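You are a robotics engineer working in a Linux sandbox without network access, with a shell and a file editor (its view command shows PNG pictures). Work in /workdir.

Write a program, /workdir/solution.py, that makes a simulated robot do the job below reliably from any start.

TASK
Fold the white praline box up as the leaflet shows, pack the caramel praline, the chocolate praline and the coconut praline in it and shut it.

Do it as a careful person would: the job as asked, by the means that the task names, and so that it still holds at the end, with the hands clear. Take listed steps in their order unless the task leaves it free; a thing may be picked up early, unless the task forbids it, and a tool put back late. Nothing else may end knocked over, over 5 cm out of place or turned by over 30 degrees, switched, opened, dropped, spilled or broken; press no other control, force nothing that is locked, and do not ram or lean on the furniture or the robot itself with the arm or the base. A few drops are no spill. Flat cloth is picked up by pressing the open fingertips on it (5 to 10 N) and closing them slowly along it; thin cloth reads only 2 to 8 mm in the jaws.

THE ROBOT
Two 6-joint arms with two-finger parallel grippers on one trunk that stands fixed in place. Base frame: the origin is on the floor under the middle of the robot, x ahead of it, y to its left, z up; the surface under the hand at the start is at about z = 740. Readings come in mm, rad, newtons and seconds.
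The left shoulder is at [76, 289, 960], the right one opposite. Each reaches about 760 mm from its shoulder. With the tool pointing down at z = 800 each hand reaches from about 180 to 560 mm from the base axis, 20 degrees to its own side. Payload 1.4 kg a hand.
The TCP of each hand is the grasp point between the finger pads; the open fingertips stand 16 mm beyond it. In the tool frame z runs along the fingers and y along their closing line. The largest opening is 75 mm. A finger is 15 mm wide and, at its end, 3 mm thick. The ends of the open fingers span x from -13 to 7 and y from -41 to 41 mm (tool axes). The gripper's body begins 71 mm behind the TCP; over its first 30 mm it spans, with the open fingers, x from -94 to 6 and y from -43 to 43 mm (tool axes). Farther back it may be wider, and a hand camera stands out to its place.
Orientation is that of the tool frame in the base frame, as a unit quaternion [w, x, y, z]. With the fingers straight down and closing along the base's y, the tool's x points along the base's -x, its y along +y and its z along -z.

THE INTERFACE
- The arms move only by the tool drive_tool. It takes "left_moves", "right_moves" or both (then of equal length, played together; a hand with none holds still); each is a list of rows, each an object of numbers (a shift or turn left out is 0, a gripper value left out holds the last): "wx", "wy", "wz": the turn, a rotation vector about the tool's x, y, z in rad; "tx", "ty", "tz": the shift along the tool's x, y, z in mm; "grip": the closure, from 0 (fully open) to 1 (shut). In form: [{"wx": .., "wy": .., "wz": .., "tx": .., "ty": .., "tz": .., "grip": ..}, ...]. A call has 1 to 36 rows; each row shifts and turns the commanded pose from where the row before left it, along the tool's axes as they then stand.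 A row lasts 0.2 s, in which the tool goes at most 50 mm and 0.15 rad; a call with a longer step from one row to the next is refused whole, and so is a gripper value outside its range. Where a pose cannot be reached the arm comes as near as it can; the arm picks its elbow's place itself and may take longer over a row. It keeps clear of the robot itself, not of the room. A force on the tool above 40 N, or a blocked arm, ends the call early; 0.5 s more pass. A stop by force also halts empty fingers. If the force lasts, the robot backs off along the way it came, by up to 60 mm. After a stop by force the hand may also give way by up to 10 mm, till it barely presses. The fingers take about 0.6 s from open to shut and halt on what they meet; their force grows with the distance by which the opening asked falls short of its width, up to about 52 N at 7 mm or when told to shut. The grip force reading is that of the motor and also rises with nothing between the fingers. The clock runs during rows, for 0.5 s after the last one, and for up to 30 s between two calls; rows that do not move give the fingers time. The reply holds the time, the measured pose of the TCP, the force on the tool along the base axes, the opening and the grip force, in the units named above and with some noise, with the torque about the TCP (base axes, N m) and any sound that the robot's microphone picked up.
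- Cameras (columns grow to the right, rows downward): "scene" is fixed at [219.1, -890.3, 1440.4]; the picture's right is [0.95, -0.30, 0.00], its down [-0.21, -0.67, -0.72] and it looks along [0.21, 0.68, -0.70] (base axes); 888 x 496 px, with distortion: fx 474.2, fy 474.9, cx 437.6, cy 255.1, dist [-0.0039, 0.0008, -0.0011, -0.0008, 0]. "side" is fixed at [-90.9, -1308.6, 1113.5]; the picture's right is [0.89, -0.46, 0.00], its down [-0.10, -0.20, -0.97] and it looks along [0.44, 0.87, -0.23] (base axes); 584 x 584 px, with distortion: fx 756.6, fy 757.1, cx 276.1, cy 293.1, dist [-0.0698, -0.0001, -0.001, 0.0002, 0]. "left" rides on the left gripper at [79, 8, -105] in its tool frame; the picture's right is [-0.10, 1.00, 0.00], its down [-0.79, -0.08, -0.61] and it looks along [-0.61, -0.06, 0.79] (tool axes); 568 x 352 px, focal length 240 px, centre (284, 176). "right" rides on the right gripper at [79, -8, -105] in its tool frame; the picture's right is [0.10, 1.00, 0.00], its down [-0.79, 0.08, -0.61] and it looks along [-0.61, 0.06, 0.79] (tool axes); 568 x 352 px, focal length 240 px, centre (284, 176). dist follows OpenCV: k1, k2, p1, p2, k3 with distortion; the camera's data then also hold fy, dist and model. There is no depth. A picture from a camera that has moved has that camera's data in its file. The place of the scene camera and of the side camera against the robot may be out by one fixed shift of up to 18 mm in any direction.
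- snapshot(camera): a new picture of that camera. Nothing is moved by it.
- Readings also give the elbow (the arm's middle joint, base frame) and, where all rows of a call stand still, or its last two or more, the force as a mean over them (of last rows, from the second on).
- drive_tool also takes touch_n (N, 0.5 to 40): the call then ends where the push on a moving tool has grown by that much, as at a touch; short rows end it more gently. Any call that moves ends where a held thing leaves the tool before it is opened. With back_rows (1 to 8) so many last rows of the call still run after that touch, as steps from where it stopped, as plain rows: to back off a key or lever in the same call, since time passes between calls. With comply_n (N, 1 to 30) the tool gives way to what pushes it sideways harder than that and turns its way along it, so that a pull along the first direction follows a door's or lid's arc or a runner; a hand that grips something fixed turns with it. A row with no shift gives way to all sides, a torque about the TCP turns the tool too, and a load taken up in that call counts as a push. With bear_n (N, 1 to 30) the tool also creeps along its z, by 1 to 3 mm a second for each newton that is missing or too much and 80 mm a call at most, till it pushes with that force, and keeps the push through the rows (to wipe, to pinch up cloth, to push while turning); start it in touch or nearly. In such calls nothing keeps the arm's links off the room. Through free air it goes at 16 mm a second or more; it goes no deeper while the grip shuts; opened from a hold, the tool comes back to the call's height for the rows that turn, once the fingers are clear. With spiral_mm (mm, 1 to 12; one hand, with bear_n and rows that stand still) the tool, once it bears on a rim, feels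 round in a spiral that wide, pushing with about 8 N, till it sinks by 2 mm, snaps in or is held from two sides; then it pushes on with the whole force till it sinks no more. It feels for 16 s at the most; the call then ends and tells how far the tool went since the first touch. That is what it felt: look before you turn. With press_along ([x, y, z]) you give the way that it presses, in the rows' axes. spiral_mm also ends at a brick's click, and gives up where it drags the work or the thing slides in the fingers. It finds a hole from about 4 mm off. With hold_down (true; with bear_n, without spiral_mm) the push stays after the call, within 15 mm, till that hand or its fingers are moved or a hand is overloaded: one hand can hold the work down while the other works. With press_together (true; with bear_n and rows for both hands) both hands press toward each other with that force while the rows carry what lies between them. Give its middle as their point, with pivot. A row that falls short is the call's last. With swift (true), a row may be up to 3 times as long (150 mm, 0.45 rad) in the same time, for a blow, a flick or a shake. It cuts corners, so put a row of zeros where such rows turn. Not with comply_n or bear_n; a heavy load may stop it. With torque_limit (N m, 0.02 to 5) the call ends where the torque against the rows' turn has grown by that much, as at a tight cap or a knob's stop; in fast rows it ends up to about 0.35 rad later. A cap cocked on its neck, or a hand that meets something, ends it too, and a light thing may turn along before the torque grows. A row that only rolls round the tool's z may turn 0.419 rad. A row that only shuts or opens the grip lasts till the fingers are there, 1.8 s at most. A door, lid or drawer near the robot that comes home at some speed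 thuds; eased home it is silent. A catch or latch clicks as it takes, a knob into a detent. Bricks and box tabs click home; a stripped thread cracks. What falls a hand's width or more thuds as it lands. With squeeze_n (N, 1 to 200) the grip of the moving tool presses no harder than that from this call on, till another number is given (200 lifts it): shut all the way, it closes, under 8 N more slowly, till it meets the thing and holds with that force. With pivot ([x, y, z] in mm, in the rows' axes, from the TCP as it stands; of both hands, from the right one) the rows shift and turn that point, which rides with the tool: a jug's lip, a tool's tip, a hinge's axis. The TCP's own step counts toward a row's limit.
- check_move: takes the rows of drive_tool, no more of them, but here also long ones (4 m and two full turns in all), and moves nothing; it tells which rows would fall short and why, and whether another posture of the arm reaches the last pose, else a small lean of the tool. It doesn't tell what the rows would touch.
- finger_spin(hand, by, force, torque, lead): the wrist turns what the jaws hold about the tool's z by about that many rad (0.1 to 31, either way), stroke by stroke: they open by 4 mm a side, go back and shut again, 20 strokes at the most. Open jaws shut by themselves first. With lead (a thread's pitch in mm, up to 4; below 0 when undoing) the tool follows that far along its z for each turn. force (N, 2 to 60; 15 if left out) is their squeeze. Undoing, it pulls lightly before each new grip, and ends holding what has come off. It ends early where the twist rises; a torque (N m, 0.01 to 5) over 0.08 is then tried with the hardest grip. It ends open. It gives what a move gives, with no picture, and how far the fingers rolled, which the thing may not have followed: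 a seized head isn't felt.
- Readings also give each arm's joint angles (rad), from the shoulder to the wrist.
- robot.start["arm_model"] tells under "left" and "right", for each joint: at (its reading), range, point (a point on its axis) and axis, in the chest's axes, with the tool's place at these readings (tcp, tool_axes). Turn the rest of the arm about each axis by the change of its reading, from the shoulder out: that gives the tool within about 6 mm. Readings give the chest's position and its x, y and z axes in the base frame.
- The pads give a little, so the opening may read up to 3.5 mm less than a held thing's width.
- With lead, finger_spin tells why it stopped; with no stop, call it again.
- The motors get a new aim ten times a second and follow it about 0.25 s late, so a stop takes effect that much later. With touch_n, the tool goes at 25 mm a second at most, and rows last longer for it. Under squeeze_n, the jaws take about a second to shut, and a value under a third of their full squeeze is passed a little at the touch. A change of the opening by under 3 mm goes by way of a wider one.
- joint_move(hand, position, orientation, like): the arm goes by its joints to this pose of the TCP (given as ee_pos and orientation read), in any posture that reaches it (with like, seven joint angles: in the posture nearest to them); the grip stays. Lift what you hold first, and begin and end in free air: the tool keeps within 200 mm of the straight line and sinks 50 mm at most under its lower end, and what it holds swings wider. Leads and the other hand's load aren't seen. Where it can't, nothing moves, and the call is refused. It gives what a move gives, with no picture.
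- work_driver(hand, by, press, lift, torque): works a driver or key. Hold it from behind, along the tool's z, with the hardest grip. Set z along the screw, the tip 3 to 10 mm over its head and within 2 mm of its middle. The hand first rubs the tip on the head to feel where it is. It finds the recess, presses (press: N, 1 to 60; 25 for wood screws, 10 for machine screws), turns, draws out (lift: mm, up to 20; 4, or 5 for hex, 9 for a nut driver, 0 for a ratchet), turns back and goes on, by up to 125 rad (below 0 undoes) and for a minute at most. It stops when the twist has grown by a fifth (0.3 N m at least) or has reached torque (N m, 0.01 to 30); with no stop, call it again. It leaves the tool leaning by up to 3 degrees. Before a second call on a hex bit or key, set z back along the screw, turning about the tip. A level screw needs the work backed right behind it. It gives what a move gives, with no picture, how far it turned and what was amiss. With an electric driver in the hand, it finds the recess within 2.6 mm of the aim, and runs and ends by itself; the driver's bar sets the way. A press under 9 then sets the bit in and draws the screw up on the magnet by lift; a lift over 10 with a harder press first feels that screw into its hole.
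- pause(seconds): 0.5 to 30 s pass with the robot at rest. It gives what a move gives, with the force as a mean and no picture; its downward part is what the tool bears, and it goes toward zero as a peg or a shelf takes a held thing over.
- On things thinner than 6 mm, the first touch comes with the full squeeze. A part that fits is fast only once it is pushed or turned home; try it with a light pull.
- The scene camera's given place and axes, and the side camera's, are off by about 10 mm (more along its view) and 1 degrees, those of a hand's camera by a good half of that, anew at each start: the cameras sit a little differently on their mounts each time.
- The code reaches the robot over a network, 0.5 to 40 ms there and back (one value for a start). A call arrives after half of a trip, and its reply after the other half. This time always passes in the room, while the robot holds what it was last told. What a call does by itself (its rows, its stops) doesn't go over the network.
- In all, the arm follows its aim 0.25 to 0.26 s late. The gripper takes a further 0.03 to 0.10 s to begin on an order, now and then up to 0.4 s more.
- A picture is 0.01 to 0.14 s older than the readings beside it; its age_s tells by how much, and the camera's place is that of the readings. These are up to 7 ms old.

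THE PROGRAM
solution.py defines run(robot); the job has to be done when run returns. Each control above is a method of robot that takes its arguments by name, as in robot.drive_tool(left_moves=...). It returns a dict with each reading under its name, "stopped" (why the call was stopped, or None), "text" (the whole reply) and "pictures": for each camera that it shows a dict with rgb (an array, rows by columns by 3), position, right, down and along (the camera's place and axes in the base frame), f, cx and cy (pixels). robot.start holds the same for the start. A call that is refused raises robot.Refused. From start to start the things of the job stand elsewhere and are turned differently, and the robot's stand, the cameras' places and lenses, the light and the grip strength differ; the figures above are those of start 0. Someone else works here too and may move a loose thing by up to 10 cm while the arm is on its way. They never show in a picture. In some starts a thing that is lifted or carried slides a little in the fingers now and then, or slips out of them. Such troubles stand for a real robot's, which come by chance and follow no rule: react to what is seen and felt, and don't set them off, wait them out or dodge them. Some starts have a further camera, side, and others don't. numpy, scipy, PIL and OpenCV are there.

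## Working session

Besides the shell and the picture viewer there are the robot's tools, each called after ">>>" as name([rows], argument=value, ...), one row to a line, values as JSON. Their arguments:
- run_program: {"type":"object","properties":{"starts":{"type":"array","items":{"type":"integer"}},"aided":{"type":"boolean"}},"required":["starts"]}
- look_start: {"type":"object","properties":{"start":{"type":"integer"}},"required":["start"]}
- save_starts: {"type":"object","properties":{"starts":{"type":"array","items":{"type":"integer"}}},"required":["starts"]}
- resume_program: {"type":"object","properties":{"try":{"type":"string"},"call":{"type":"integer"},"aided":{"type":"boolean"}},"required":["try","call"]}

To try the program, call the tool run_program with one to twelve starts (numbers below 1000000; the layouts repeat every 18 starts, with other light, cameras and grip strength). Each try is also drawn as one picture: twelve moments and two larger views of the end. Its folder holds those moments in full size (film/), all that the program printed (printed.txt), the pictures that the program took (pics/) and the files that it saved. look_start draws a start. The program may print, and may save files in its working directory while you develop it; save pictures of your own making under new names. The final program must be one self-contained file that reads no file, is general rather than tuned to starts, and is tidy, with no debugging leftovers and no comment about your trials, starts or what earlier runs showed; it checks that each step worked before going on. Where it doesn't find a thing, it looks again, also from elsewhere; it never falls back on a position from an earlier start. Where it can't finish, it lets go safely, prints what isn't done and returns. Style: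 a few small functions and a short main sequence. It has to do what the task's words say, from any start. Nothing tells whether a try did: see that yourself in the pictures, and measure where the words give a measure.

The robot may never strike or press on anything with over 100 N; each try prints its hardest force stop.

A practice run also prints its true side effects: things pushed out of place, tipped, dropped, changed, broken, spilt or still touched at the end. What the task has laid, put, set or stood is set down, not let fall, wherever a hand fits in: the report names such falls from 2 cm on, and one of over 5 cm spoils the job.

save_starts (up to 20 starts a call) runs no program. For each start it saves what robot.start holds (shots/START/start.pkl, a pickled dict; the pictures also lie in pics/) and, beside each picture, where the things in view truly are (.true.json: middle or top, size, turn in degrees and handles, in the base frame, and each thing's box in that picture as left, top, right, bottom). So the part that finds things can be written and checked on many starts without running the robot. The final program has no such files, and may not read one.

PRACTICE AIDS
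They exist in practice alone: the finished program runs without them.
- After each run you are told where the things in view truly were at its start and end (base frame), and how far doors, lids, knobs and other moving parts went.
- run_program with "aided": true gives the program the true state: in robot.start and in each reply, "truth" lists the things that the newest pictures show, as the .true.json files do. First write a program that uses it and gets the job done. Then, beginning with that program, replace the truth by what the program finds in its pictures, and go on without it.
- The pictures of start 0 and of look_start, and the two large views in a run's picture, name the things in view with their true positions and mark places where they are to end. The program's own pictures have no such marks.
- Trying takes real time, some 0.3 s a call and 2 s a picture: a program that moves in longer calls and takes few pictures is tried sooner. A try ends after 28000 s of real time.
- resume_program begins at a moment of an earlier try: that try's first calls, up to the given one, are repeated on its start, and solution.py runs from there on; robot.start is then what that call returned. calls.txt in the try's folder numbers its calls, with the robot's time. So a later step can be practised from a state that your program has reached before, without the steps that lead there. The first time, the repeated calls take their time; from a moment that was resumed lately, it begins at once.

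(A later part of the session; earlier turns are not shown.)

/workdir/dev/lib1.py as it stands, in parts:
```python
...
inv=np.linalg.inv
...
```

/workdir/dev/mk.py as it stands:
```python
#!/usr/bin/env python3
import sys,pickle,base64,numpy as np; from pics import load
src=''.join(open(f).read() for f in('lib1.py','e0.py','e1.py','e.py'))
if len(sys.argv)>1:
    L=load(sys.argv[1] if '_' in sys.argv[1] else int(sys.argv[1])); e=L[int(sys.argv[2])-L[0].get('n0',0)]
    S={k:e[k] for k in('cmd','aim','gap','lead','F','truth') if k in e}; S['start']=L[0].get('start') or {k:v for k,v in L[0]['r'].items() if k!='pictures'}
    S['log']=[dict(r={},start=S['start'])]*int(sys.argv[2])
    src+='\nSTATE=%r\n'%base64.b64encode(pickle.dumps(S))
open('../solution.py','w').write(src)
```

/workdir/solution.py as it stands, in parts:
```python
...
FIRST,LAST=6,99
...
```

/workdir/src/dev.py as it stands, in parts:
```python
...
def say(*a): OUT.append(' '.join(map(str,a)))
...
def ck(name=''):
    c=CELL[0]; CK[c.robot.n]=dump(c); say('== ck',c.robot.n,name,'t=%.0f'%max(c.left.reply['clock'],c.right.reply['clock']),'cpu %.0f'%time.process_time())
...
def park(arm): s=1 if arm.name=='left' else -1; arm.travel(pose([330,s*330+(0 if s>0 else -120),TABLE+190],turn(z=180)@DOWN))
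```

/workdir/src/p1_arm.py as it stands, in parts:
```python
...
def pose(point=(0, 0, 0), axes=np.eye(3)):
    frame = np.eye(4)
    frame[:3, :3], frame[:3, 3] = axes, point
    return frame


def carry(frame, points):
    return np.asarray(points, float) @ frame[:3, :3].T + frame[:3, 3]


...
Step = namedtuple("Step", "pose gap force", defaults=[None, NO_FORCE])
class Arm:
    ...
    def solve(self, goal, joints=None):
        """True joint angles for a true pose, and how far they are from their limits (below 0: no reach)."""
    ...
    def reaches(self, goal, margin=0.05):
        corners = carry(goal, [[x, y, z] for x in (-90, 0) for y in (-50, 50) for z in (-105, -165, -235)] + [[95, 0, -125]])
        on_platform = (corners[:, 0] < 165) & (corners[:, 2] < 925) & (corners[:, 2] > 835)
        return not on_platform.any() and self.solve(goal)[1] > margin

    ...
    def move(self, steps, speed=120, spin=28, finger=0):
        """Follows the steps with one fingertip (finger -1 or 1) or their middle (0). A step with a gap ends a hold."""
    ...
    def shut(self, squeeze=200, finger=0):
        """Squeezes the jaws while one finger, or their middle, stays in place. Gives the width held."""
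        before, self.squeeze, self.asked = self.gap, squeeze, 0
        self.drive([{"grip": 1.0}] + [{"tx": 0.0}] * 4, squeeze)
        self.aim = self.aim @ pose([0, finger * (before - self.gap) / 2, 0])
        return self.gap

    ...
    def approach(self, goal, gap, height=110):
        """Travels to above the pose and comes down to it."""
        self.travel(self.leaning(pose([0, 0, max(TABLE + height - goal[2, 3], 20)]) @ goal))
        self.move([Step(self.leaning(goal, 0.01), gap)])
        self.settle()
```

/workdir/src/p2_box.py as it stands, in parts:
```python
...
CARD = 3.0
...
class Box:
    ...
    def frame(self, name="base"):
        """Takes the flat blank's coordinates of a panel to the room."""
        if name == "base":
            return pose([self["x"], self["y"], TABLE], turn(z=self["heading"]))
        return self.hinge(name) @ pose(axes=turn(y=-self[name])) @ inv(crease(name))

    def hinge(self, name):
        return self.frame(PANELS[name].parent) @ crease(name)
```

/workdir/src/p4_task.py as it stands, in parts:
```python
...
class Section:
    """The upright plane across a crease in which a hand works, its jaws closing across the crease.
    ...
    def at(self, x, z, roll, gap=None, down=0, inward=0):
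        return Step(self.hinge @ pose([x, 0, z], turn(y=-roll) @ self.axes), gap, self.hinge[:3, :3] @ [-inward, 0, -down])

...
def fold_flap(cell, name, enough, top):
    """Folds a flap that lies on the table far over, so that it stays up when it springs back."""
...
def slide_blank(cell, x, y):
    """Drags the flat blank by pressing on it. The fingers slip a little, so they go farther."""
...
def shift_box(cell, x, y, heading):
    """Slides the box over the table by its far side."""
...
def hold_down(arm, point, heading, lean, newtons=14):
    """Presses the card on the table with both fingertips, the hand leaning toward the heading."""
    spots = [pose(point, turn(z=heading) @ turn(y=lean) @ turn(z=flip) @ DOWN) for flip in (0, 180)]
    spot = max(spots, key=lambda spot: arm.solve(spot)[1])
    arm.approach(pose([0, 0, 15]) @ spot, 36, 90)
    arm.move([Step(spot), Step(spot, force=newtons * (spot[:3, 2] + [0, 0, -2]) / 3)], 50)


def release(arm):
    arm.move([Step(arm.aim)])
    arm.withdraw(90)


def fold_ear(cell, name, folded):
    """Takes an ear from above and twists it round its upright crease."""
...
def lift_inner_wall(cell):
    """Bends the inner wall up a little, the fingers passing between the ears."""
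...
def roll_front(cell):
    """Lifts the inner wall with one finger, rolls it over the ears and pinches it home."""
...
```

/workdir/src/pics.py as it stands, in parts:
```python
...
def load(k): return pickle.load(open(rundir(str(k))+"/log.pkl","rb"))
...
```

```bash
cd /workdir/src && cat p2_box.py p3_truth.py p4_task.py
```

```text
# ---------------------------------------------------------------- the box

# The flat blank in the box's frame: x toward the front wall, y toward the near side.
Panel = namedtuple("Panel", "parent hinge heading width outline")
CARD = 3.0


def whole(half):
    return half + [(x, -y) for x, y in half[::-1]]


PANELS = {
    "front wall": Panel("base", (103.2, 0), 0, 50.2, whole([(103.2, -93.5), (153.4, -93.5)])),
    "wall top": Panel("front wall", (153.4, 0), 0, 6.6, whole([(153.4, -93.5), (160, -93.3)])),
    "inner wall": Panel("wall top", (160, 0), 0, 47, whole(
        [(160, -93.3), (207, -90), (207, -70), (209.5, -68), (209.5, -37), (207, -35)])),
    "back wall": Panel("base", (-100, 0), 180, 50, whole([(-150, -93.5), (-100, -93.5)])),
    "lid": Panel("back wall", (-150, 0), 180, 192.5, whole([(-342.5, -91.8), (-150, -91.8)])),
    "tuck flap": Panel("lid", (-342.5, 0), 180, 41, whole([(-383.4, -75.7), (-342.5, -87)])),
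}
for _side, _sign in ("near ", 1), ("far ", -1):
    for _name, _parent, _hinge, _heading, _width, _outline in (
            ("side", "base", (0, 96.5), 90, 49.8, [(100, 96.5), (100, 146.3), (-96.7, 146.3), (-96.7, 96.5)]),
            ("front ear", _side + "side", (100, 96.5), 0, 60,
             [(100, 98.5), (160.4, 98.5), (160.4, 134), (141, 144.4), (100, 144.4)]),
            ("back ear", _side + "side", (-96.7, 96.5), 180, 57,
             [(-96.7, 144.4), (-133.4, 144.4), (-153.3, 134.4), (-153.3, 98.5), (-96.7, 98.5)]),
            ("wing", "lid", (-255, 91.8), 90, 42,
             [(-155, 91.8), (-160.5, 103.5), (-171, 115), (-184.5, 125), (-200.6, 133.8), (-319.3, 133.8), (-334.8, 91.8)])):
        PANELS[_side + _name] = Panel(_parent, (_hinge[0], _sign * _hinge[1]), _sign * _heading, _width,
                                      [(x, _sign * y) for x, y in _outline][::_sign])


def crease(name):
    """A flat panel's crease in the box's frame: x across it and outward, z up."""
    return pose([*PANELS[name].hinge, CARD / 2], turn(z=PANELS[name].heading))


class Box:
    """Where the box is thought to lie, and the angle of each crease."""

    def __init__(self):
        self.state = dict.fromkeys(["x", "y", "heading", *PANELS], 0.0)

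    def __getitem__(self, name):
        return self.state[name]

    def frame(self, name="base"):
        """Takes the flat blank's coordinates of a panel to the room."""
        if name == "base":
            return pose([self["x"], self["y"], TABLE], turn(z=self["heading"]))
        return self.hinge(name) @ pose(axes=turn(y=-self[name])) @ inv(crease(name))

    def hinge(self, name):
        return self.frame(PANELS[name].parent) @ crease(name)


class Cell:
    def __init__(self, robot):
        self.robot, self.box = robot, Box()
        self.left, self.right = Arm(robot, "left"), Arm(robot, "right")
        for a in (self.left,self.right):
            x=np.array(CALX[a.name]); P0=pose(a.points[0]); a.base=P0@pose(x[12:15],turn(*x[15:18]))@inv(P0)
            g=np.array([0,10,5.5,.3,0,0]); a.offsets=np.radians(x[6:12]+np.array([.1,.1,.1,.6,.6,.6])*(1+x[18:24])*g)-FLEX*g; a.aim=a.now()
    def look(self, arm):
        self.robot.snapshot(camera=arm.name); self.box.state.update({k:v for k,v in TRUE.items() if k!='tilt'})
CALX={'left': [-2.21, -0.34, 3.31, 0.14, 0.25, 0.13, 0.17, -0.52, -0.94, 0.36, 0.86, 3.65, 0.04, -0.51, -2.49, -0.04, -0.37, -0.02, -0.0, -0.46, 0.78, -0.2, -0.04, -0.02], 'right': [2.84, 1.48, -7.01, 0.01, -0.2, -0.23, 0.19, 0.54, -0.93, -0.59, 0.64, 0.7, -2.77, 0.56, -1.25, 0.01, -0.82, 0.02, -0.0, -0.88, 0.19, 0.19, 0.33, -0.01]}

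# ---------------------------------------------------------------- folding

class Section:
    """The upright plane across a crease in which a hand works, its jaws closing across the crease.

    x runs outward from the crease and z up from it; roll leans the hand inward.
    """

    def __init__(self, hinge, outer, lean=0):
        self.hinge, self.outer = hinge, outer
        self.axes = turn(x=lean) @ turn(z=90 * outer) @ DOWN

    def at(self, x, z, roll, gap=None, down=0, inward=0):
        return Step(self.hinge @ pose([x, 0, z], turn(y=-roll) @ self.axes), gap, self.hinge[:3, :3] @ [-inward, 0, -down])

    def place(self, arm, finger=0):
        return carry(inv(self.hinge) @ arm.now(), [0, finger * arm.opening() / 2, 0])[[0, 2]]

    def roll_limit(self, arm, rolls):
        reached = rolls[0]
        for roll in rolls[1:]:
            if not arm.reaches(self.at(30 if roll < 0 else -20 * sin(roll), 15, roll).pose, 0.04):
                break
            reached = roll
        return reached


def section_for(arm, hinge):
    """The way to stand over a crease that leaves the most roll, with its outward and inward limits."""
    choices = []
    for outer in (-1, 1):
        for along in (0, -25, 25, -50, 50):
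            section = Section(hinge @ pose([0, along, 0]), outer)
            least, most = section.roll_limit(arm, range(4, -17, -4)), section.roll_limit(arm, range(30, 57, 2))
            choices.append((most - 3 * max(least, -12) - abs(along) / 20, section, least, most))
    return max(choices, key=lambda choice: choice[0])[1:]


def prise(arm, section, width, angle, top):
    """Pins the card at a flat flap's crease, squeezes the flap's edge and rolls it up off the table."""
    inner, width = -section.outer, width * cos(angle + 4)
    arm.approach(section.at(width / 2 - 3, 18 + angle, -3).pose, width + 20, 75)
    arm.move([section.at(-13, 0.5, -3), section.at(-13, 0.5, -3, down=10), section.at(-4, 0.5, -4, width + 4, 10),
              section.at(-4, 0.5, -4, down=21)], 22, finger=inner)
    arm.shut(16, inner)
    arm.move([section.at(1, 1.5, roll, None, min(21, 26 - roll / 4), -min(roll / 8, 4.5)) for roll in (20, top)], spin=15, finger=inner)
    arm.move([section.at(1, 1.5, top - 8, arm.gap + 4, 2), section.at(1, 10, top - 14),
              section.at(-2, 24, top - 22, width + 14), section.at(-2, 60, 5)], 70, finger=inner)


def take_flap(arm, section, width, angle, least_roll):
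    """Slips one finger under a raised flap and shuts, which stands it up between the pads.

    Gives the hand's roll and how far the fingertips are from the crease.
    """
    roll = max(least_roll, angle - 90)
    across, along = np.array([cos(roll), sin(roll)]), np.array([-sin(roll), cos(roll)])
    flap = np.array([cos(angle), sin(angle)])
    for radius in range(14, int(width)):
        inner = radius * flap + [0, 2]
        gap = (width * flap - inner) @ across
        if (inner + gap * across)[1] > 0.5:
            break
    middle, depth = inner + gap / 2 * across, (width * flap - inner) @ along
    arm.move([section.at(*middle + (depth + 12) * along, roll, gap + 16)])
    arm.settle()
    arm.move([section.at(*middle, roll)], 50)
    arm.move([section.at(*middle, roll, gap, 2), section.at(*(width - depth) * along, roll, 0, 6)], 25)
    if not 1 < arm.shut() < 12:
        raise Failed("the flap is not between the fingers")
    return roll, np.clip(section.place(arm)[1] / cos(roll), 10, width - 5)


def let_go_of_flap(arm, section, width, radius, angle, least_roll):
    """Rolls back to where the flap comes to rest, opens and draws the fingers off it."""
    roll = max(least_roll, angle - 88)
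    arm.move([section.at(-radius * sin(roll), radius * cos(roll), roll, down=2)])
    arm.move([section.at(-radius * sin(roll), radius * cos(roll), roll, 50)])
    arm.withdraw(85)


def rest_angle(folded):
    """The angle that a crease keeps after it was held folded for some seconds."""
    return max(0.7 * folded - 13, 0)


def fold_flap(cell, name, enough, top):
    """Folds a flap that lies on the table far over, so that it stays up when it springs back."""
    arm, width = cell.right, PANELS[name].width
    for _ in range(7):
        cell.look(arm)
        if cell.box[name] > enough:
            return
        section, least, most = section_for(arm, cell.box.hinge(name))
        if cell.box[name] < 24:
            prise(arm, section, width, cell.box[name], min(most, 42))
            continue
        roll, radius = take_flap(arm, section, width, cell.box[name], least)
        arm.move([section.at(-radius * sin(r), radius * cos(r), r, down=6) for r in np.linspace(roll, min(most, top), 7)])
        arm.wait(6)
        let_go_of_flap(arm, section, width, radius, rest_angle(90 + min(most, top)), least)
    raise Failed(f"the {name} does not stay up")


def slide_blank(cell, x, y):
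    """Drags the flat blank by pressing on it. The fingers slip a little, so they go farther."""
    arm = cell.right
    for _ in range(5):
        cell.look(arm)
        shift = np.array([x - cell.box["x"], y - cell.box["y"], 0])
        if norm(shift) < 15:
            return
        start = cell.box.frame() @ pose([-80, 0, CARD], turn(z=90) @ DOWN)
        start, way = pose(-0.2 * shift) @ start, shift / norm(shift)
        end, down = pose(1.3 * shift) @ start, np.array([0, 0, -8.0])
        arm.approach(pose([0, 0, 15]) @ start, 70, 60)
        arm.move([Step(start), Step(start, force=down), Step(start, force=down + 5 * way), Step(end, force=down + 5 * way),
                  Step(end, force=down / 2), Step(pose([0, 0, 40]) @ end)], 55)
    raise Failed("the blank does not slide")


def shift_box(cell, x, y, heading):
    """Slides the box over the table by its far side."""
    arm, box = cell.right, cell.box
    for _ in range(3):
        cell.look(arm)
        if np.hypot(box["x"] - x, box["y"] - y) < 12 and abs(box["heading"] - heading) < 3:
            return
        section, least, _ = section_for(arm, box.hinge("far side") @ pose([0, -25, 0]))
        _, radius = take_flap(arm, section, PANELS["far side"].width, box["far side"], least)
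        held = section.at(0, radius + 1, 0).pose
        change = pose([x, y, TABLE], turn(z=heading)) @ inv(box.frame())
        arm.move([Step(held), Step(change @ held)], 80, 20)
        arm.move([Step(arm.aim, 40)])
        box.state.update(x=x, y=y, heading=heading)
        arm.withdraw(85)
    raise Failed("the box does not slide")


def hold_down(arm, point, heading, lean, newtons=14):
    """Presses the card on the table with both fingertips, the hand leaning toward the heading."""
    spots = [pose(point, turn(z=heading) @ turn(y=lean) @ turn(z=flip) @ DOWN) for flip in (0, 180)]
    spot = max(spots, key=lambda spot: arm.solve(spot)[1])
    arm.approach(pose([0, 0, 15]) @ spot, 36, 90)
    arm.move([Step(spot), Step(spot, force=newtons * (spot[:3, 2] + [0, 0, -2]) / 3)], 50)


def release(arm):
    arm.move([Step(arm.aim)])
    arm.withdraw(90)


def fold_ear(cell, name, folded):
    """Takes an ear from above and twists it round its upright crease."""
    arm, box, panel = cell.right, cell.box, PANELS[name]
    end, side = np.sign(panel.hinge)
    corner = box.frame() @ pose([*panel.hinge, 29], turn(z=panel.heading))
    axes = turn(y=-22) @ turn(z=180) @ DOWN if side > 0 else DOWN

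    def holding(angle):
        return corner @ pose(axes=turn(z=-end * side * angle)) @ pose([40, 0, 0], axes)

    first = next(angle for angle in range(int(box[name]), folded, 3) if arm.reaches(holding(angle), 0.08))
    start = pose(carry(box.frame(name) @ crease(name), [40, 28 * end * side, 0]), holding(first)[:3, :3])
    arm.approach(pose([0, 0, 34]) @ start, 36, 75)
    arm.move([Step(start), Step(holding(first), 3)], 60)
    if not 1 < arm.shut() < 7:
        raise Failed(f"the {name} is not between the fingers")
    arm.move([Step(holding(angle)) for angle in np.linspace(first, folded, 10)], spin=38)
    arm.wait(5)
    cell.look(arm)
    arm.move([Step(holding(angle)) for angle in np.linspace(folded, rest_angle(folded), 4)], spin=38)
    arm.move([Step(arm.aim, 30)])
    arm.withdraw(85)


def lift_inner_wall(cell):
    """Bends the inner wall up a little, the fingers passing between the ears."""
    arm, box = cell.right, cell.box
    for _ in range(5):
        cell.look(arm)
        if box["inner wall"] > 14:
            return
        section = Section(box.hinge("inner wall") @ pose([0, 30, 0]), 1)
        prise(arm, section, PANELS["inner wall"].width, box["inner wall"], 36)
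    raise Failed("the inner wall does not lift")


def roll_front(cell):
    """Lifts the inner wall with one finger, rolls it over the ears and pinches it home."""
    arm, box = cell.left, cell.box
    wall, bend = box["front wall"], box["wall top"] + box["inner wall"]

    def way(angle):
        return np.array([cos(angle), sin(angle)])

    def tip(wall, bend, off=0):
        edge, face = 50.2 * way(wall) + 6.6 * way(wall + bend / 6) + 47 * way(wall + bend), max(wall + bend, 80)
        return edge - 9 * way(face) + (off + 3 - bend / 100) * way(face - 90)

    for lean in range(0, 41, 4):
        section = Section(box.hinge("front wall") @ pose([0, 45, 0]), 1, -lean)
        steps = [section.at(*tip(up, max(over, bend)), roll, gap, down, inward)
                 for up, over, roll, gap, down, inward in ROLL_OVER if up > wall + 5]
        steps += [section.at(*pinch) for pinch in PINCH_HOME]
        if all(arm.reaches(step.pose) for step in steps):
            break
    arm.approach(section.at(*tip(wall, bend, 14) + [0, 20], -22).pose, 0, 115)
    arm.move([section.at(*tip(wall, bend, off), -22) for off in (14, 0)], 40, finger=-1)
    for part in steps[:-4], steps[-4:-3], steps[-3:-2], steps[-2:-1], steps[-1:]:
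        arm.move(part, 40, finger=-1)
    cell.look(arm)
    arm.shut()
    cell.look(arm)
    arm.move([Step(arm.aim, 40)])
    arm.withdraw(90)
    cell.look(arm)


# front wall's angle, inner wall's bend against it, hand's roll, gap, force down and inward
ROLL_OVER = [(8, 42, -22, None, -0.5, 1), (25, 50, -22, None, -0.5, 1.5), (45, 52, -22, 30, 0, 2), (65, 55, -22, 60, 1, 2),
             (88, 60, -22, 70, 2, 2), (92, 80, -26, 70, 4.5, 1.5), (91, 100, -31, 66, 8, 0), (90, 112, -37, 52, 11, 0)]
# the inner fingertip's place, hand's roll, gap, force down
PINCH_HOME = [(-32, 31, -29, 39, 9), (-25, 19, -15, 27, 7), (-18, 14, -6, 19, 5), (-8, 12, 0, 8, 3)]
```

```bash
cd /workdir/src && cat dev.py main.py mk.py fake.py out.sh pics.py; ls ../ ../runs ../dev
```

```text
# ---------------------------------------------------------------- DEV
import pickle, base64, sys, traceback, time
STATE=None
SHORT={'near side':'NS','far side':'FS','near front ear':'NF','far front ear':'FF','near back ear':'NB','far back ear':'FB','front wall':'FW','wall top':'WT','inner wall':'IW','back wall':'BW','lid':'LID','near wing':'NW','far wing':'FG','tuck flap':'TF'}
def tname(n): return n.replace('white praline box ','').replace('right','near').replace('left','far').replace('lid wing','wing').replace('lid flap','tuck flap')
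OUT=[]; LOG=[]; TRUE={}; THINGS={}; CK={}; CELL=[]; OLD=[v+'0' for v in SHORT.values()]
def say(*a): OUT.append(' '.join(map(str,a)))
def f3(v): return ','.join(str(round(float(x))) for x in v)
def changes():
    now=['%.0f,%.0f'%(TRUE.get('x',0),TRUE.get('y',0)),'h%.0f'%TRUE.get('heading',0),'t%.0f'%TRUE.get('tilt',0)]+[f"{v}{round(TRUE[k])}" for k,v in SHORT.items() if k in TRUE]
    s=' '.join(x for x in now if x not in OLD); OLD[:]=now; return s
def note(r):
    for t in r.get('truth',[]):
        n=tname(t['name']); THINGS[n]=t
        if n in SHORT: TRUE[n]=t['now']
        if n=='white praline box':
            h=(t['yaw']-90)%360; TRUE.update(x=t['centre'][0]-1.5*cos(h),y=t['centre'][1]-1.5*sin(h),heading=h,tilt=t['tilt'])
class Spy:
    def __init__(s,robot): s.r=robot; s.start=robot.start; s.Refused=robot.Refused; s.n=0
    def __getattr__(s,name):
        def call(**k):
            st=[f for f in traceback.extract_stack() if f.name not in('call','drive','move','run','main','<module>','<lambda>') and 'solution' in f.filename]
            tag='/'.join(f.name[:9] for f in st[-2:] if f.name not in('travel',) or 1)
            s.n+=1
            try: r=getattr(s.r,name)(**k)
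            except s.r.Refused as e: say(s.n,tag,'REFUSED',str(e)[:200]); raise
            note(r); e=dict(n=s.n,name=name,tag=tag,r={a:b for a,b in r.items() if a!='text'},true=dict(TRUE)); LOG.append(e)
            h=k.get('hand') or ('left' if 'left_moves' in k else 'right' if 'right_moves' in k else None)
            ex=[l for l in r.get('text','').split('\n') if l and not l.startswith(('left_','right_','chest','clock','left joints','right joints','stops so'))] if name!='snapshot' else []
            if h and CELL:
                a=getattr(CELL[0],h); a.reply=r; B=turn(z=TRUE.get('heading',CELL[0].box['heading'])); now=a.now(); e['cmd']=a.command; e['h']=h
                say(s.n,tag,h[0],*(('e',f3(B.T@(now[:3,3]-a.aim[:3,3])),'F',f3(B.T@r[h+'_force'])) if name=='drive_tool' else ()),'g%.0f'%a.opening()+('/%.0f'%r[h+'_gripper_force'] if a.squeeze else ''),'|',changes(),*ex)
            else:
                c=changes()
                if c or ex: say(s.n,name[:5],k.get('seconds',''),'|',c,*ex)
            return r
        return call
def dump(cell): return pickle.dumps(dict(arms={h:{k:v for k,v in getattr(cell,h).__dict__.items() if k not in('robot','reply')} for h in('left','right')},box=cell.box.__dict__,cell={k:v for k,v in cell.__dict__.items() if k not in('robot','left','right','box')},TRUE=TRUE,THINGS=THINGS,n=cell.robot.n))
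def ck(name=''):
    c=CELL[0]; CK[c.robot.n]=dump(c); say('== ck',c.robot.n,name,'t=%.0f'%max(c.left.reply['clock'],c.right.reply['clock']),'cpu %.0f'%time.process_time())
def run(robot):
    spy=Spy(robot)
    try:
        if STATE:
            S=pickle.loads(base64.b64decode(STATE)); cell=Cell.__new__(Cell); cell.robot=spy; cell.box=Box(); cell.box.__dict__.update(S['box']); cell.__dict__.update(S['cell']); TRUE.update(S['TRUE']); THINGS.update(S['THINGS']); spy.n=S['n']
            for h in('left','right'):
                a=Arm.__new__(Arm); a.__dict__.update(S['arms'][h],robot=spy,reply=robot.start); setattr(cell,h,a)
        else: cell=Cell(spy)
        note(robot.start); changes(); LOG.append(dict(n=spy.n,name='start',tag='',r=robot.start,true=dict(TRUE))); CELL.append(cell); main(cell)
    except Exception: say('EXC',traceback.format_exc().split('\n')[-2],[f"{f.name}:{f.lineno}" for f in traceback.extract_tb(sys.exc_info()[2])])
    finally:
        if CELL: ck('end')
        pickle.dump(LOG,open('log.pkl','wb')); pickle.dump(CK,open('ck.pkl','wb')); open('out.txt','w').write('\n'.join(OUT)+'\n')
def park(arm): s=1 if arm.name=='left' else -1; arm.travel(pose([330,s*330+(0 if s>0 else -120),TABLE+190],turn(z=180)@DOWN))
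def main(cell):
    L,R,box=cell.left,cell.right,cell.box
    def ears(side,names):
        hold_down(L,carry(box.frame(),[188,66*side,CARD]),box["heading"]+5+25*side,35,11)
        for n in names: fold_ear(cell,n,150)
        release(L)
    stages=[lambda:(park(L),slide_blank(cell,405,-190)),lambda:fold_flap(cell,'far side',70,47),lambda:fold_flap(cell,'near side',70,47),
      lambda:(shift_box(cell,400,-195,90),ck(),ears(1,['far front ear','far back ear'])),lambda:(ears(-1,['near front ear','near back ear']),park(L)),lambda:lift_inner_wall(cell),
      lambda:(hold_down(R,carry(box.frame(),[-50,0,CARD]),box['heading']+170,28,16),roll_front(cell),release(R))]
    for k in range(FIRST,min(LAST+1,len(stages))): stages[k](); ck(f'stage {k} done')
#!/usr/bin/env python3
import sys,pickle,base64,os,glob
os.chdir('/workdir/src')
def rundir(k):
    ds=sorted(glob.glob('/workdir/runs/*'),key=lambda d:(int(os.path.basename(d).split('_')[0]),d))
    return [d for d in ds if d.endswith(k)][0] if '_' in k else ds[int(k)] if int(k)<0 else [d for d in ds if int(os.path.basename(d).split('_')[0])==int(k)][0]
def source(): return ''.join(open(f).read() for f in('p1_arm.py','p2_box.py',os.environ.get('V',open('vis.txt').read().strip()),'p4_task.py','dev.py','main.py'))
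if __name__=='__main__':
    src=source()+'\nFIRST,LAST=%s,%s\n'%(os.environ.get('A',0),os.environ.get('B',99))
    if len(sys.argv)>2: src+='\nSTATE=%r\n'%base64.b64encode(pickle.load(open(rundir(sys.argv[1])+'/ck.pkl','rb'))[int(sys.argv[2])])
    open('../solution.py','w').write(src)
# dry run: perfect arm, scripted truth
import sys,pickle,os,numpy as np
G={}; exec(compile(open('/workdir/solution.py').read(),'solution.py','exec'),G); globals().update({k:G[k] for k in('pose','rotation','Arm','FINGERTIP','Rotation')})
st=pickle.load(open('/workdir/shots/13/start.pkl','rb'))
from scipy.spatial.distance import cdist
def grid(x,y,z): return [[a,b,c] for a in np.linspace(*x) for b in np.linspace(*y) for c in np.linspace(*z)]
HAND=np.array(grid((-94,6,6),(-55,55,6),(-90,-120,2))+[[-44+36*np.cos(t),36*np.sin(t),z] for t in np.arange(0,6.28,.52) for z in range(-140,-281,-28)]+grid((60,100,3),(-22,22,3),(-105,-150,3))+grid((-45,6,3),(-40,40,3),(-45,-45,1))+grid((0,0,1),(-25,25,3),(0,0,1)))
CL={}
class Fake:
    Refused=RuntimeError
    def __init__(s):
        s.start=st; s.r=dict(st,text='',stopped=None); s.r.pop('pictures'); s.A={h:Arm(s,h) for h in('left','right')}; s.t=0
        if G['STATE']:
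            S=pickle.loads(G['base64'].b64decode(G['STATE']))
            for h,a in s.A.items(): s.set(h,S['arms'][h]['command'])
            s.start=dict(s.r)
        else: G['TRUE'].update(x=405,y=-170,heading=90)
    def set(s,h,C):
        a=s.A[h]; a.command=C; q,m=a.solve(C,np.array(s.r[h+'_joint angles'])[G['JOINTS']])
        if m<0: q,m=a.solve(C)
        D=cdist(*[G['carry'](b.command,HAND) for b in s.A.values()]); k=len(G['CK']); i,j=np.unravel_index(D.argmin(),D.shape)
        if G["CELL"] and D.min()<CL.get(k,[90])[0]: CL[k]=(round(D.min()),G['CELL'][0].robot.n if G['CELL'] else 0,HAND[i].round(),HAND[j].round())
        if m<0: G['say']('CMD out of reach',h,C[:3,3].round(),np.degrees(q).round())
        else: s.r[h+'_joint angles']=list(np.insert(q,2,0))
    def drive_tool(s,**k):
        import traceback; fn=[f.name for f in traceback.extract_stack()]
        for h,a in s.A.items():
            for r in k.get(h+'_moves',[]):
                t=[r.get(a,0) for a in('tx','ty','tz')]; w=[r.get(a,0) for a in('wx','wy','wz')]; assert np.linalg.norm(t)<=50 and np.linalg.norm(w)<=.15
                s.set(h,a.command@np.linalg.inv(FINGERTIP)@pose(t,rotation(w))@FINGERTIP); s.r['clock']+=.2
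                if 'grip' in r: s.r[h+'_opening']=max(75*(1-r['grip']),48 if 'prise' in fn or 'pick' in fn else 3)
        s.r['clock']+=.5; return dict(s.r)
    def joint_move(s,hand,position,orientation,like):
        s.r[hand+'_joint angles']=like; s.set(hand,pose(position,Rotation.from_quat(np.roll(orientation,-1)).as_matrix())@FINGERTIP); s.r['clock']+=2.5; return dict(s.r)
    def pause(s,seconds): s.r['clock']+=seconds; return dict(s.r)
    def snapshot(s,camera):
        f=sys._getframe()
        while f:
            if f.f_code.co_name in('fold_flap','lift_inner_wall'): n=f.f_locals.get('name','inner wall'); G['TRUE'][n]={None:0,0:18,18:32,32:140,140:88,88:88}[G['TRUE'].get(n) if G['TRUE'].get(n) in(0,18,32,140,88) and n in s.__dict__ else None]; s.__dict__[n]=1
            if f.f_code.co_name in('shift_box','slide_blank') and f.f_locals['_']: G['TRUE'].update({k:f.f_locals[k] for k in('x','y','heading') if k in f.f_locals})
            f=f.f_back
        return dict(pictures={camera:None})
os.chdir('/tmp'); G['run'](Fake()); os.system('grep -E "CMD|EXC|== ck" out.txt | head -20')

print('clearance',CL)
#!/bin/bash
for x in $(ls -d /workdir/runs/* | sort -V | tail -${2:-1}); do echo $x; grep -E "${1:-.}" $x/out.txt | grep -v -E 'travel [lr] g[0-9]* \| $|(approach|withdraw) [lr] .*\| $'; tail -5 $x/printed.txt; done; date
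#!/usr/bin/env python3
import sys,pickle,cv2,numpy as np,os; from mk import rundir
def load(k): return pickle.load(open(rundir(str(k))+"/log.pkl","rb"))
def mont(ims,cols,name='a'):
    h=max(i.shape[0] for i in ims); w=max(i.shape[1] for i in ims)
    ims=[np.pad(i,((0,h-i.shape[0]),(0,w-i.shape[1]),(0,0))) for i in ims]
    while len(ims)%cols: ims.append(ims[0]*0)
    cv2.imwrite(f'/workdir/view/{name}.png',np.vstack([np.hstack(ims[k:k+cols]) for k in range(0,len(ims),cols)]))
if __name__=='__main__':
    cv2.imwrite('/workdir/view/a.png',np.zeros((8,8,3),np.uint8))
    L=load(sys.argv[1]); cols,w=int(sys.argv[2]),int(sys.argv[3]); ims=[]
    for a in sys.argv[4:] or ['1-9999']:
        a,_,c=a.partition(':'); lo,_,hi=a.partition('-')
        for e in L:
            if not int(lo)<=e['n']<=int(hi or lo): continue
            for n,p in (e['r'].get('pictures') or {}).items():
                if os.environ.get('C') and n not in os.environ['C']: continue
                im=p['rgb'][...,::-1]
                if c: k=[int(x) for x in c.split(',')]; im=im[k[1]:k[3],k[0]:k[2]]
                s=w/im.shape[1]; im=cv2.resize(im,(w,int(im.shape[0]*s)),interpolation=cv2.INTER_CUBIC if s>1 else cv2.INTER_AREA)
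                im=(255*(im/255.)**float(os.environ.get('G',0.85))).astype(np.uint8)
                cv2.putText(im,f"{e['n']} {n}",(4,14),0,0.5,(0,160,0),1); ims.append(im)
    mont(ims,cols)
../:
dev
pics
runs
shots
solution.py
src
start0
view

../dev:
cal.pkl
cal1.py
cal2.py
cal3.py
cal4.py
cal5.py
calx.pkl
e.py
e0.py
e1.py
e_side.py
fake.py
last.sh
lib0.py
lib1.py
mk.py
mont.py
pics.py
reach.py
util.py
vis0.py

../runs:
002_start1
003_start13
004_start13
005_start13
006_start13
007_start13
008_start13
009_start13
010_start13
011_start13
012_start13
012_start16
013_start13
014_start13
015_start13
016_start13
017_start13
018_start13
019_start13
020_start13
021_start13
022_start13
023_start13
024_start13
025_start13
026_start13
027_start13
028_start13
029_start13
030_start13
031_start13
032_start13
033_start13
034_start13
035_start13
036_start13
037_start13
```

```bash
cd /workdir/src && ./out.sh . 2; ls ../runs/037_start13 ../runs/037_start13/*/ ../start0 ../start0/pics ../view; cat ../runs/037_start13/calls.txt | tail -25
```

```text
/workdir/runs/036_start13
153 hold_down r e 1,3,2 F -2,1,23 g37 | 
156 roll_fron l e 0,0,0 F 2,0,0 g0 | 
157 roll_fron l e -2,0,-1 F 4,2,6 g70 | NF92 FF90 FW90 WT14 IW66
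158 roll_fron l e -1,1,2 F 5,4,7 g66 | NS79 WT12 IW82
159 roll_fron l e -4,1,8 F 1,0,10 g54 | NS80 NF91 FF91 FW91 WT10 IW92
160 roll_fron l e -9,1,11 F 7,5,14 g41 | NS81 FF90 FW90 IW100
161 roll_fron l e -7,1,30 F 2,0,20 g33 | NS82 NF90 WT12 IW112
162 roll_fron l e -10,0,29 F 8,5,13 g27 | NS83 WT17 IW116
164 roll_fron/shut l e -6,0,28 F 12,7,13 g19/50 | NS85 WT29 IW119
166 roll_fron l e -11,-1,8 F 7,6,3 g40 | NS86 WT22 IW120
167 roll_fron/withdraw l e -4,-6,-1 F -11,-10,1 g40 | 406,-195 NS78 FS89 NF88 FF88 NB87 FW51 WT11 IW67
169 release r e 3,1,4 F -1,2,7 g37 | IW66
== ck 170 stage 6 done t=382 cpu 1
== ck 170 end t=382 cpu 1
/workdir/runs/037_start13
153 hold_down r e 0,4,2 F -2,2,23 g36 | 
156 roll_fron l e 0,0,0 F 3,4,1 g0 | 
157 roll_fron l e -3,1,2 F -1,-3,12 g53 | NS79 NF91 FF90 FW90 WT9 IW91
158 roll_fron l e -2,0,12 F 8,5,16 g40 | NS80 IW99
159 roll_fron l e -4,0,19 F 9,6,14 g32 | NS81 NF90 WT10 IW108
160 roll_fron l e -6,-1,22 F 10,8,12 g28 | NS82 WT14 IW112
161 roll_fron l e -9,-1,21 F 10,8,9 g24 | NS84 WT20 IW115
163 roll_fron/shut l e -6,-1,22 F 6,5,9 g18/41 | NS85 WT29 IW119
165 roll_fron l e -12,-1,11 F 6,5,2 g40 | FW89 WT22 IW115
166 roll_fron/withdraw l e 1,3,-8 F 3,3,-2 g40 | NS78 NF88 FF88 FW50 WT11 IW66
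168 release r e -1,2,4 F -1,-2,6 g36 | NB87 IW65
== ck 169 stage 6 done t=381 cpu 1
== ck 169 end t=381 cpu 1
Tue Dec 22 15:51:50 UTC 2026
../runs/037_start13:
calls.txt
ck.pkl
film
film.png
log.pkl
out.txt
pics
printed.txt
solution.py

../runs/037_start13/film/:
00_356s.png
01_356s.png
02_356s.png
03_374s.png
04_374s.png
05_374s.png
06_374s.png
07_374s.png
08_374s.png
09_381s.png
10_381s.png
11_381s.png

../runs/037_start13/pics/:
190_right.json
190_right.png
203_left.json
203_left.png
205_left.json
205_left.png
208_left.json
208_left.png

../start0:
pics

../start0/pics:
000_left.json
000_left.png
000_right.json
000_right.png
000_scene.json
000_scene.png
000_side.json
000_side.png

../view:
a.png
s.png
scenes0.png
scenes1.png
scenes2.png
145 342.7 s drive_tool
146 346.7 s drive_tool
147 348.6 s drive_tool
148 352.7 s drive_tool
149 355.5 s drive_tool
150 355.5 s snapshot
151 357.0 s joint_move
152 358.1 s drive_tool
153 359.9 s drive_tool
154 361.0 s joint_move
155 362.4 s drive_tool
156 363.9 s drive_tool
157 370.5 s drive_tool
158 371.4 s drive_tool
159 372.6 s drive_tool
160 373.6 s drive_tool
161 374.5 s drive_tool
162 374.5 s snapshot
163 376.0 s drive_tool
164 376.1 s snapshot
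165 376.8 s drive_tool
166 378.1 s drive_tool
167 378.1 s snapshot
168 379.5 s drive_tool
169 380.8 s drive_tool
```

```bash
cd /workdir/src && python3 -c "
import pickle,json
L=pickle.load(open('../runs/037_start13/log.pkl','rb'))
for t in L[-1]['r']['truth']: print(json.dumps(t))
"
```

```text
{"name": "white praline box", "centre": [405.0, -196.0, 741.0], "size": [193.0, 203.0, 3.0], "yaw": 179.0, "tilt": 0, "foot_top_z": [740.0, 743.0]}
{"name": "caramel praline", "centre": [478.0, 294.0, 758.0], "size": [54.0, 52.0, 17.0], "yaw": -86.0, "tilt": 0, "foot_top_z": [750.0, 767.0]}
{"name": "white praline box inside", "top": [405.0, -198.0, 743.0], "size": [166.0, 166.0], "yaw": 179.0}
{"name": "chocolate praline", "centre": [398.0, 289.0, 758.0], "size": [54.0, 52.0, 17.0], "yaw": -46.0, "tilt": 0, "foot_top_z": [750.0, 767.0]}
{"name": "coconut praline", "centre": [318.0, 283.0, 758.0], "size": [54.0, 52.0, 17.0], "yaw": -6.0, "tilt": 0, "foot_top_z": [750.0, 767.0]}
{"name": "white praline box inner wall", "centre": [407.0, -74.0, 806.0], "handles": [[407.0, -84.0, 819.0]], "moves": "turns", "axis": [1.0, -0.02, 0.0], "pivot": [408.0, -59.0, 786.0], "now": 65.1, "shut_open": [90.0, 0.0]}
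{"name": "white praline box right front ear", "centre": [334.0, -95.0, 772.0], "handles": [[357.0, -95.0, 773.0]], "moves": "turns", "axis": [0.21, 0.0, -0.98], "pivot": [305.0, -96.0, 767.0], "now": 87.5, "shut_open": [90.0, 0.0]}
{"name": "white praline box wall top", "centre": [408.0, -61.0, 783.0], "moves": "turns", "axis": [1.0, -0.02, 0.0], "pivot": [408.0, -63.0, 780.0], "now": 11.0, "shut_open": [90.0, 0.0]}
{"name": "white praline box front wall", "centre": [407.0, -78.0, 761.0], "moves": "turns", "axis": [1.0, -0.02, 0.0], "pivot": [407.0, -94.0, 741.0], "now": 50.5, "shut_open": [90.0, 0.0]}
{"name": "white praline box right back ear", "centre": [330.0, -294.0, 772.0], "handles": [[351.0, -296.0, 772.0]], "moves": "turns", "axis": [-0.21, 0.0, 0.98], "pivot": [302.0, -293.0, 767.0], "now": 87.4, "shut_open": [90.0, 0.0]}
{"name": "white praline box left back ear", "centre": [473.0, -297.0, 767.0], "handles": [[451.0, -297.0, 757.0]], "moves": "turns", "axis": [-0.01, 0.0, -1.0], "pivot": [501.0, -296.0, 767.0], "now": 87.3, "shut_open": [90.0, 0.0]}
{"name": "white praline box back wall", "centre": [403.0, -323.0, 742.0], "moves": "turns", "axis": [-1.0, 0.02, 0.0], "pivot": [404.0, -298.0, 741.0], "now": 0.3, "shut_open": [90.0, 0.0]}
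{"name": "white praline box right side", "centre": [304.0, -194.0, 766.0], "moves": "turns", "axis": [0.02, 1.0, 0.0], "pivot": [309.0, -195.0, 741.0], "now": 78.0, "shut_open": [90.0, 0.0]}
{"name": "white praline box left front ear", "centre": [474.0, -98.0, 767.0], "handles": [[452.0, -96.0, 757.0]], "moves": "turns", "axis": [0.01, 0.0, 1.0], "pivot": [504.0, -99.0, 767.0], "now": 87.6, "shut_open": [90.0, 0.0]}
{"name": "white praline box left side", "centre": [502.0, -198.0, 767.0], "moves": "turns", "axis": [-0.02, -1.0, 0.0], "pivot": [502.0, -198.0, 741.0], "now": 89.5, "shut_open": [90.0, 0.0]}
{"name": "white praline box lid", "centre": [401.0, -444.0, 742.0], "moves": "turns", "axis": [-1.0, 0.02, 0.0], "pivot": [403.0, -348.0, 742.0], "now": -0.3, "shut_open": [90.0, 0.0]}
```

View /workdir/runs/037_start13/film.png

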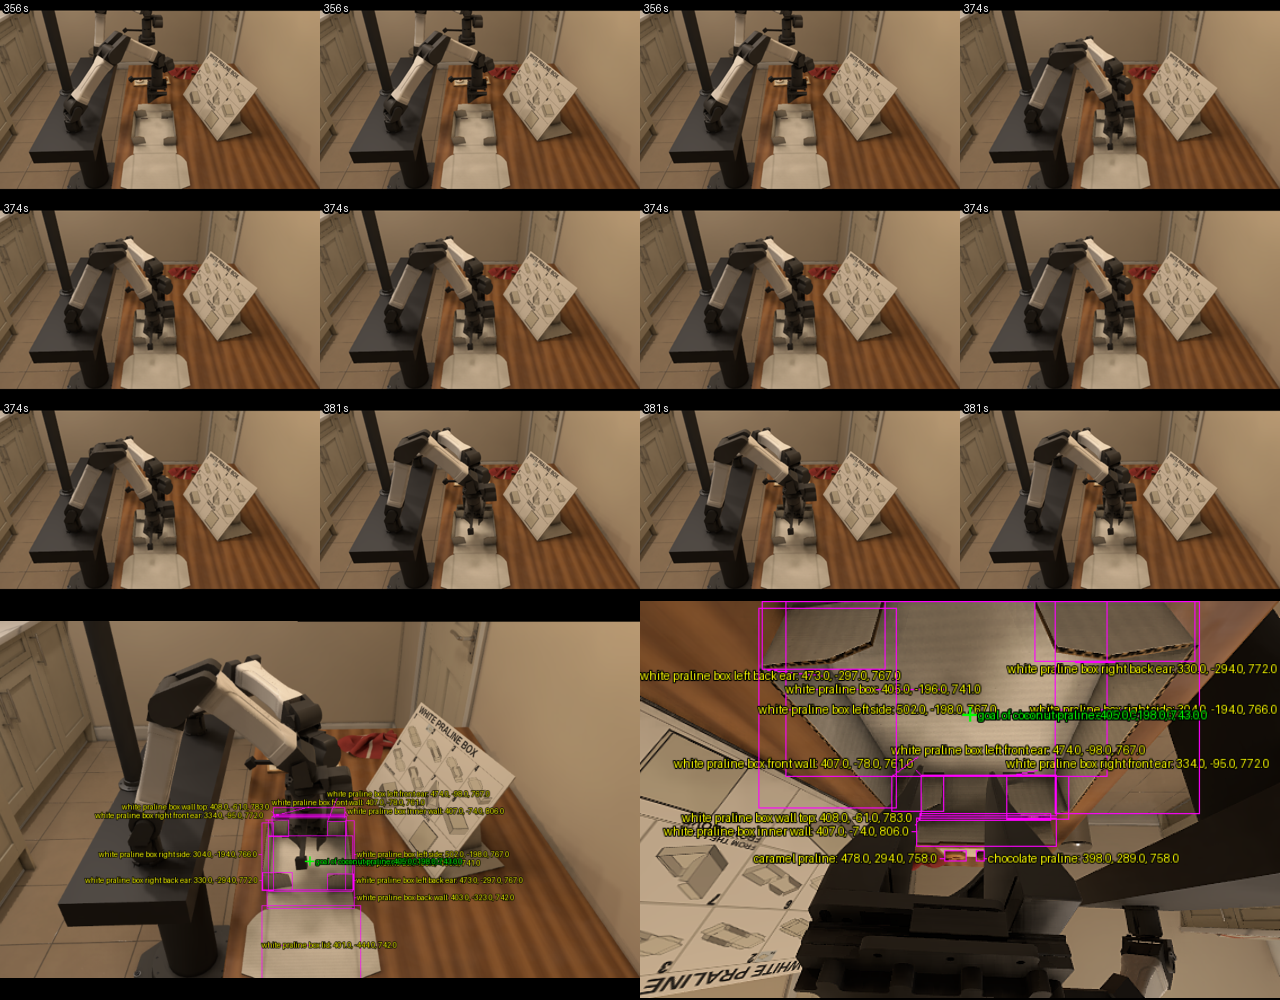

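View /workdir/start0/pics/000_scene.png

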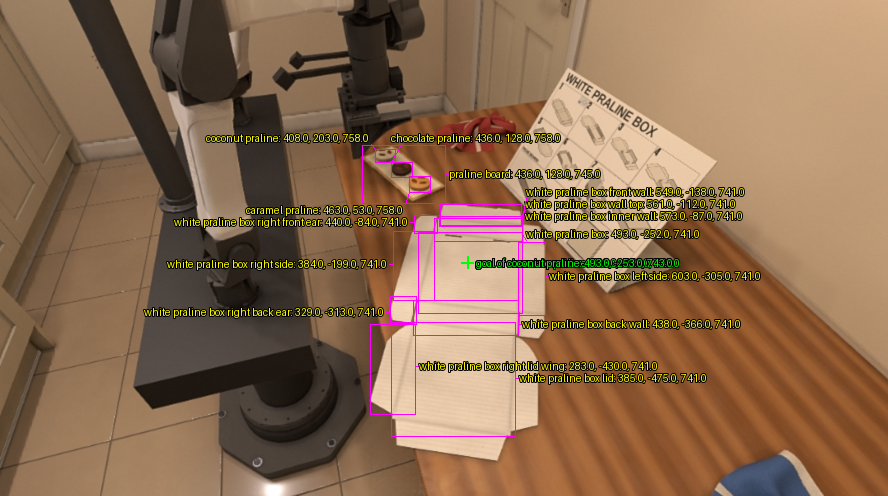

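```bash
cd /workdir/src && grep -E "NS|FS|== ck" ../runs/029_start13/out.txt | cut -c1-150; cat > main.py <<'EOF'
def hold_side(cell):
    R,box=cell.right,cell.box
    best=[]
    for outer in(-1,1):
        for lean in(-30,30):
            s=Section(box.hinge('near side')@pose([0,45,0]),outer,lean); P=s.at(0,25,0).pose
            if (inv(box.frame())@P)[0,2]>0: best.append((R.solve(P)[1],outer,lean,s,R.reaches(P)))
    say([(round(b[0],2),)+b[1:3]+b[4:] for b in best]); s=max(best,key=lambda b:b[0])[3]
    R.approach(s.at(8,62,0).pose,40,90); R.move([s.at(6,25,0),s.at(0,25,0,3)],50); R.shut(); R.move([s.at(-1,25,3,down=14)])
def main(cell):
    L,R,box=cell.left,cell.right,cell.box
    def ears(side,names):
        hold_down(L,carry(box.frame(),[188,66*side,CARD]),box["heading"]+5+25*side,35,11)
        for n in names: fold_ear(cell,n,150)
        release(L)
    stages=[lambda:(park(L),slide_blank(cell,405,-190)),lambda:fold_flap(cell,'far side',70,47),lambda:fold_flap(cell,'near side',70,47),
      lambda:(shift_box(cell,400,-195,90),ck(),ears(1,['far front ear','far back ear'])),lambda:(ears(-1,['near front ear','near back ear']),park(L)),lambda:lift_inner_wall(cell),
      lambda:(hold_side(cell),roll_front(cell),R.move([Step(R.aim,40)]),release(R))]
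    for k in range(FIRST,min(LAST+1,len(stages))): stages[k](); ck(f'stage {k} done')
EOF
A=6 B=6 ./mk.py 35 150 && python3 fake.py; head -3 /tmp/out.txt
```

```text
12 fold_flap/prise r e 0,0,-1 F 0,0,14 g46/16 | FS46
13 fold_flap/prise r e 0,1,0 F -1,9,-1 g64 | 414,-161 FS18
19 fold_flap/prise r e 0,1,0 F -1,3,17 g44/15 | FS65
20 fold_flap/prise r e 0,0,1 F -3,13,1 g60 | 418,-161 FS32
24 fold_flap/take_flap r e -1,0,-6 F 1,-9,4 g3 | 419,-161 FS80
26 fold_flap r e 0,0,3 F 0,-2,15 g3/58 | FS146 FF-17 FB-17
28 pause 11.0 | FS150 FF-36 FB-37
29 fold_flap/let_go_of r e -1,-5,1 F -1,8,3 g2/58 | 425,-160 FS92 FF-18 FB-18
30 fold_flap/let_go_of r e 0,-1,1 F -1,5,1 g50 | FS89
== ck 32  t=68 cpu 1
38 fold_flap/prise r e -2,3,-1 F -2,4,17 g46/15 | NS44
39 fold_flap/prise r e -1,1,-1 F 2,-4,-1 g64 | 423,-159 NS14
45 fold_flap/prise r e -2,1,-2 F -1,0,16 g45/14 | NS59
46 fold_flap/prise r e -2,0,-1 F 2,-4,-1 g61 | 421,-160 NS25
50 fold_flap/prise r e -3,6,0 F 2,-5,21 g47 | 419,-159 NS26
52 fold_flap/prise r e -1,0,-2 F -1,2,16 g41/14 | NS71
53 fold_flap/prise r e -1,-1,-1 F 3,-5,-1 g58 | 418,-160 h85 NS36 FS88 FW1
57 fold_flap/take_flap r e 0,-1,-2 F 1,0,-1 g5 | 422,-160 NS63
59 fold_flap r e 0,-2,-1 F -3,9,8 g2/58 | 421,-159 NS129 FW0
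61 pause 30.0 | NS130
62 fold_flap/let_go_of r e 1,-3,1 F 2,-5,2 g2/58 | NS85
63 fold_flap/let_go_of r e -2,0,-1 F 0,-1,-1 g50 | NS77
69 take_flap/shut r e 0,2,-4 F -1,0,7 g2/58 | NS78
70 fold_flap r e -1,2,-2 F -3,8,6 g2/58 | NS131
73 fold_flap/let_go_of r e 0,1,0 F 4,-4,2 g2/58 | NS87
74 fold_flap/let_go_of r e 0,1,1 F 1,-1,-1 g50 | NS78
== ck 75 end t=201 cpu 2
== ck 172 stage 6 done t=30 cpu 1
== ck 172 end t=30 cpu 1
clearance {0: (59, 167, array([   6.,  -55., -120.]), array([ 100.,   22., -105.]))}
[(np.float64(0.68), -1, -30, np.True_), (np.float64(0.53), 1, -30, np.True_)]
151 approach/travel r g75 | 
152 hold_side/approach r e 0,6,-7 F 0,1,-1 g40 | 
```

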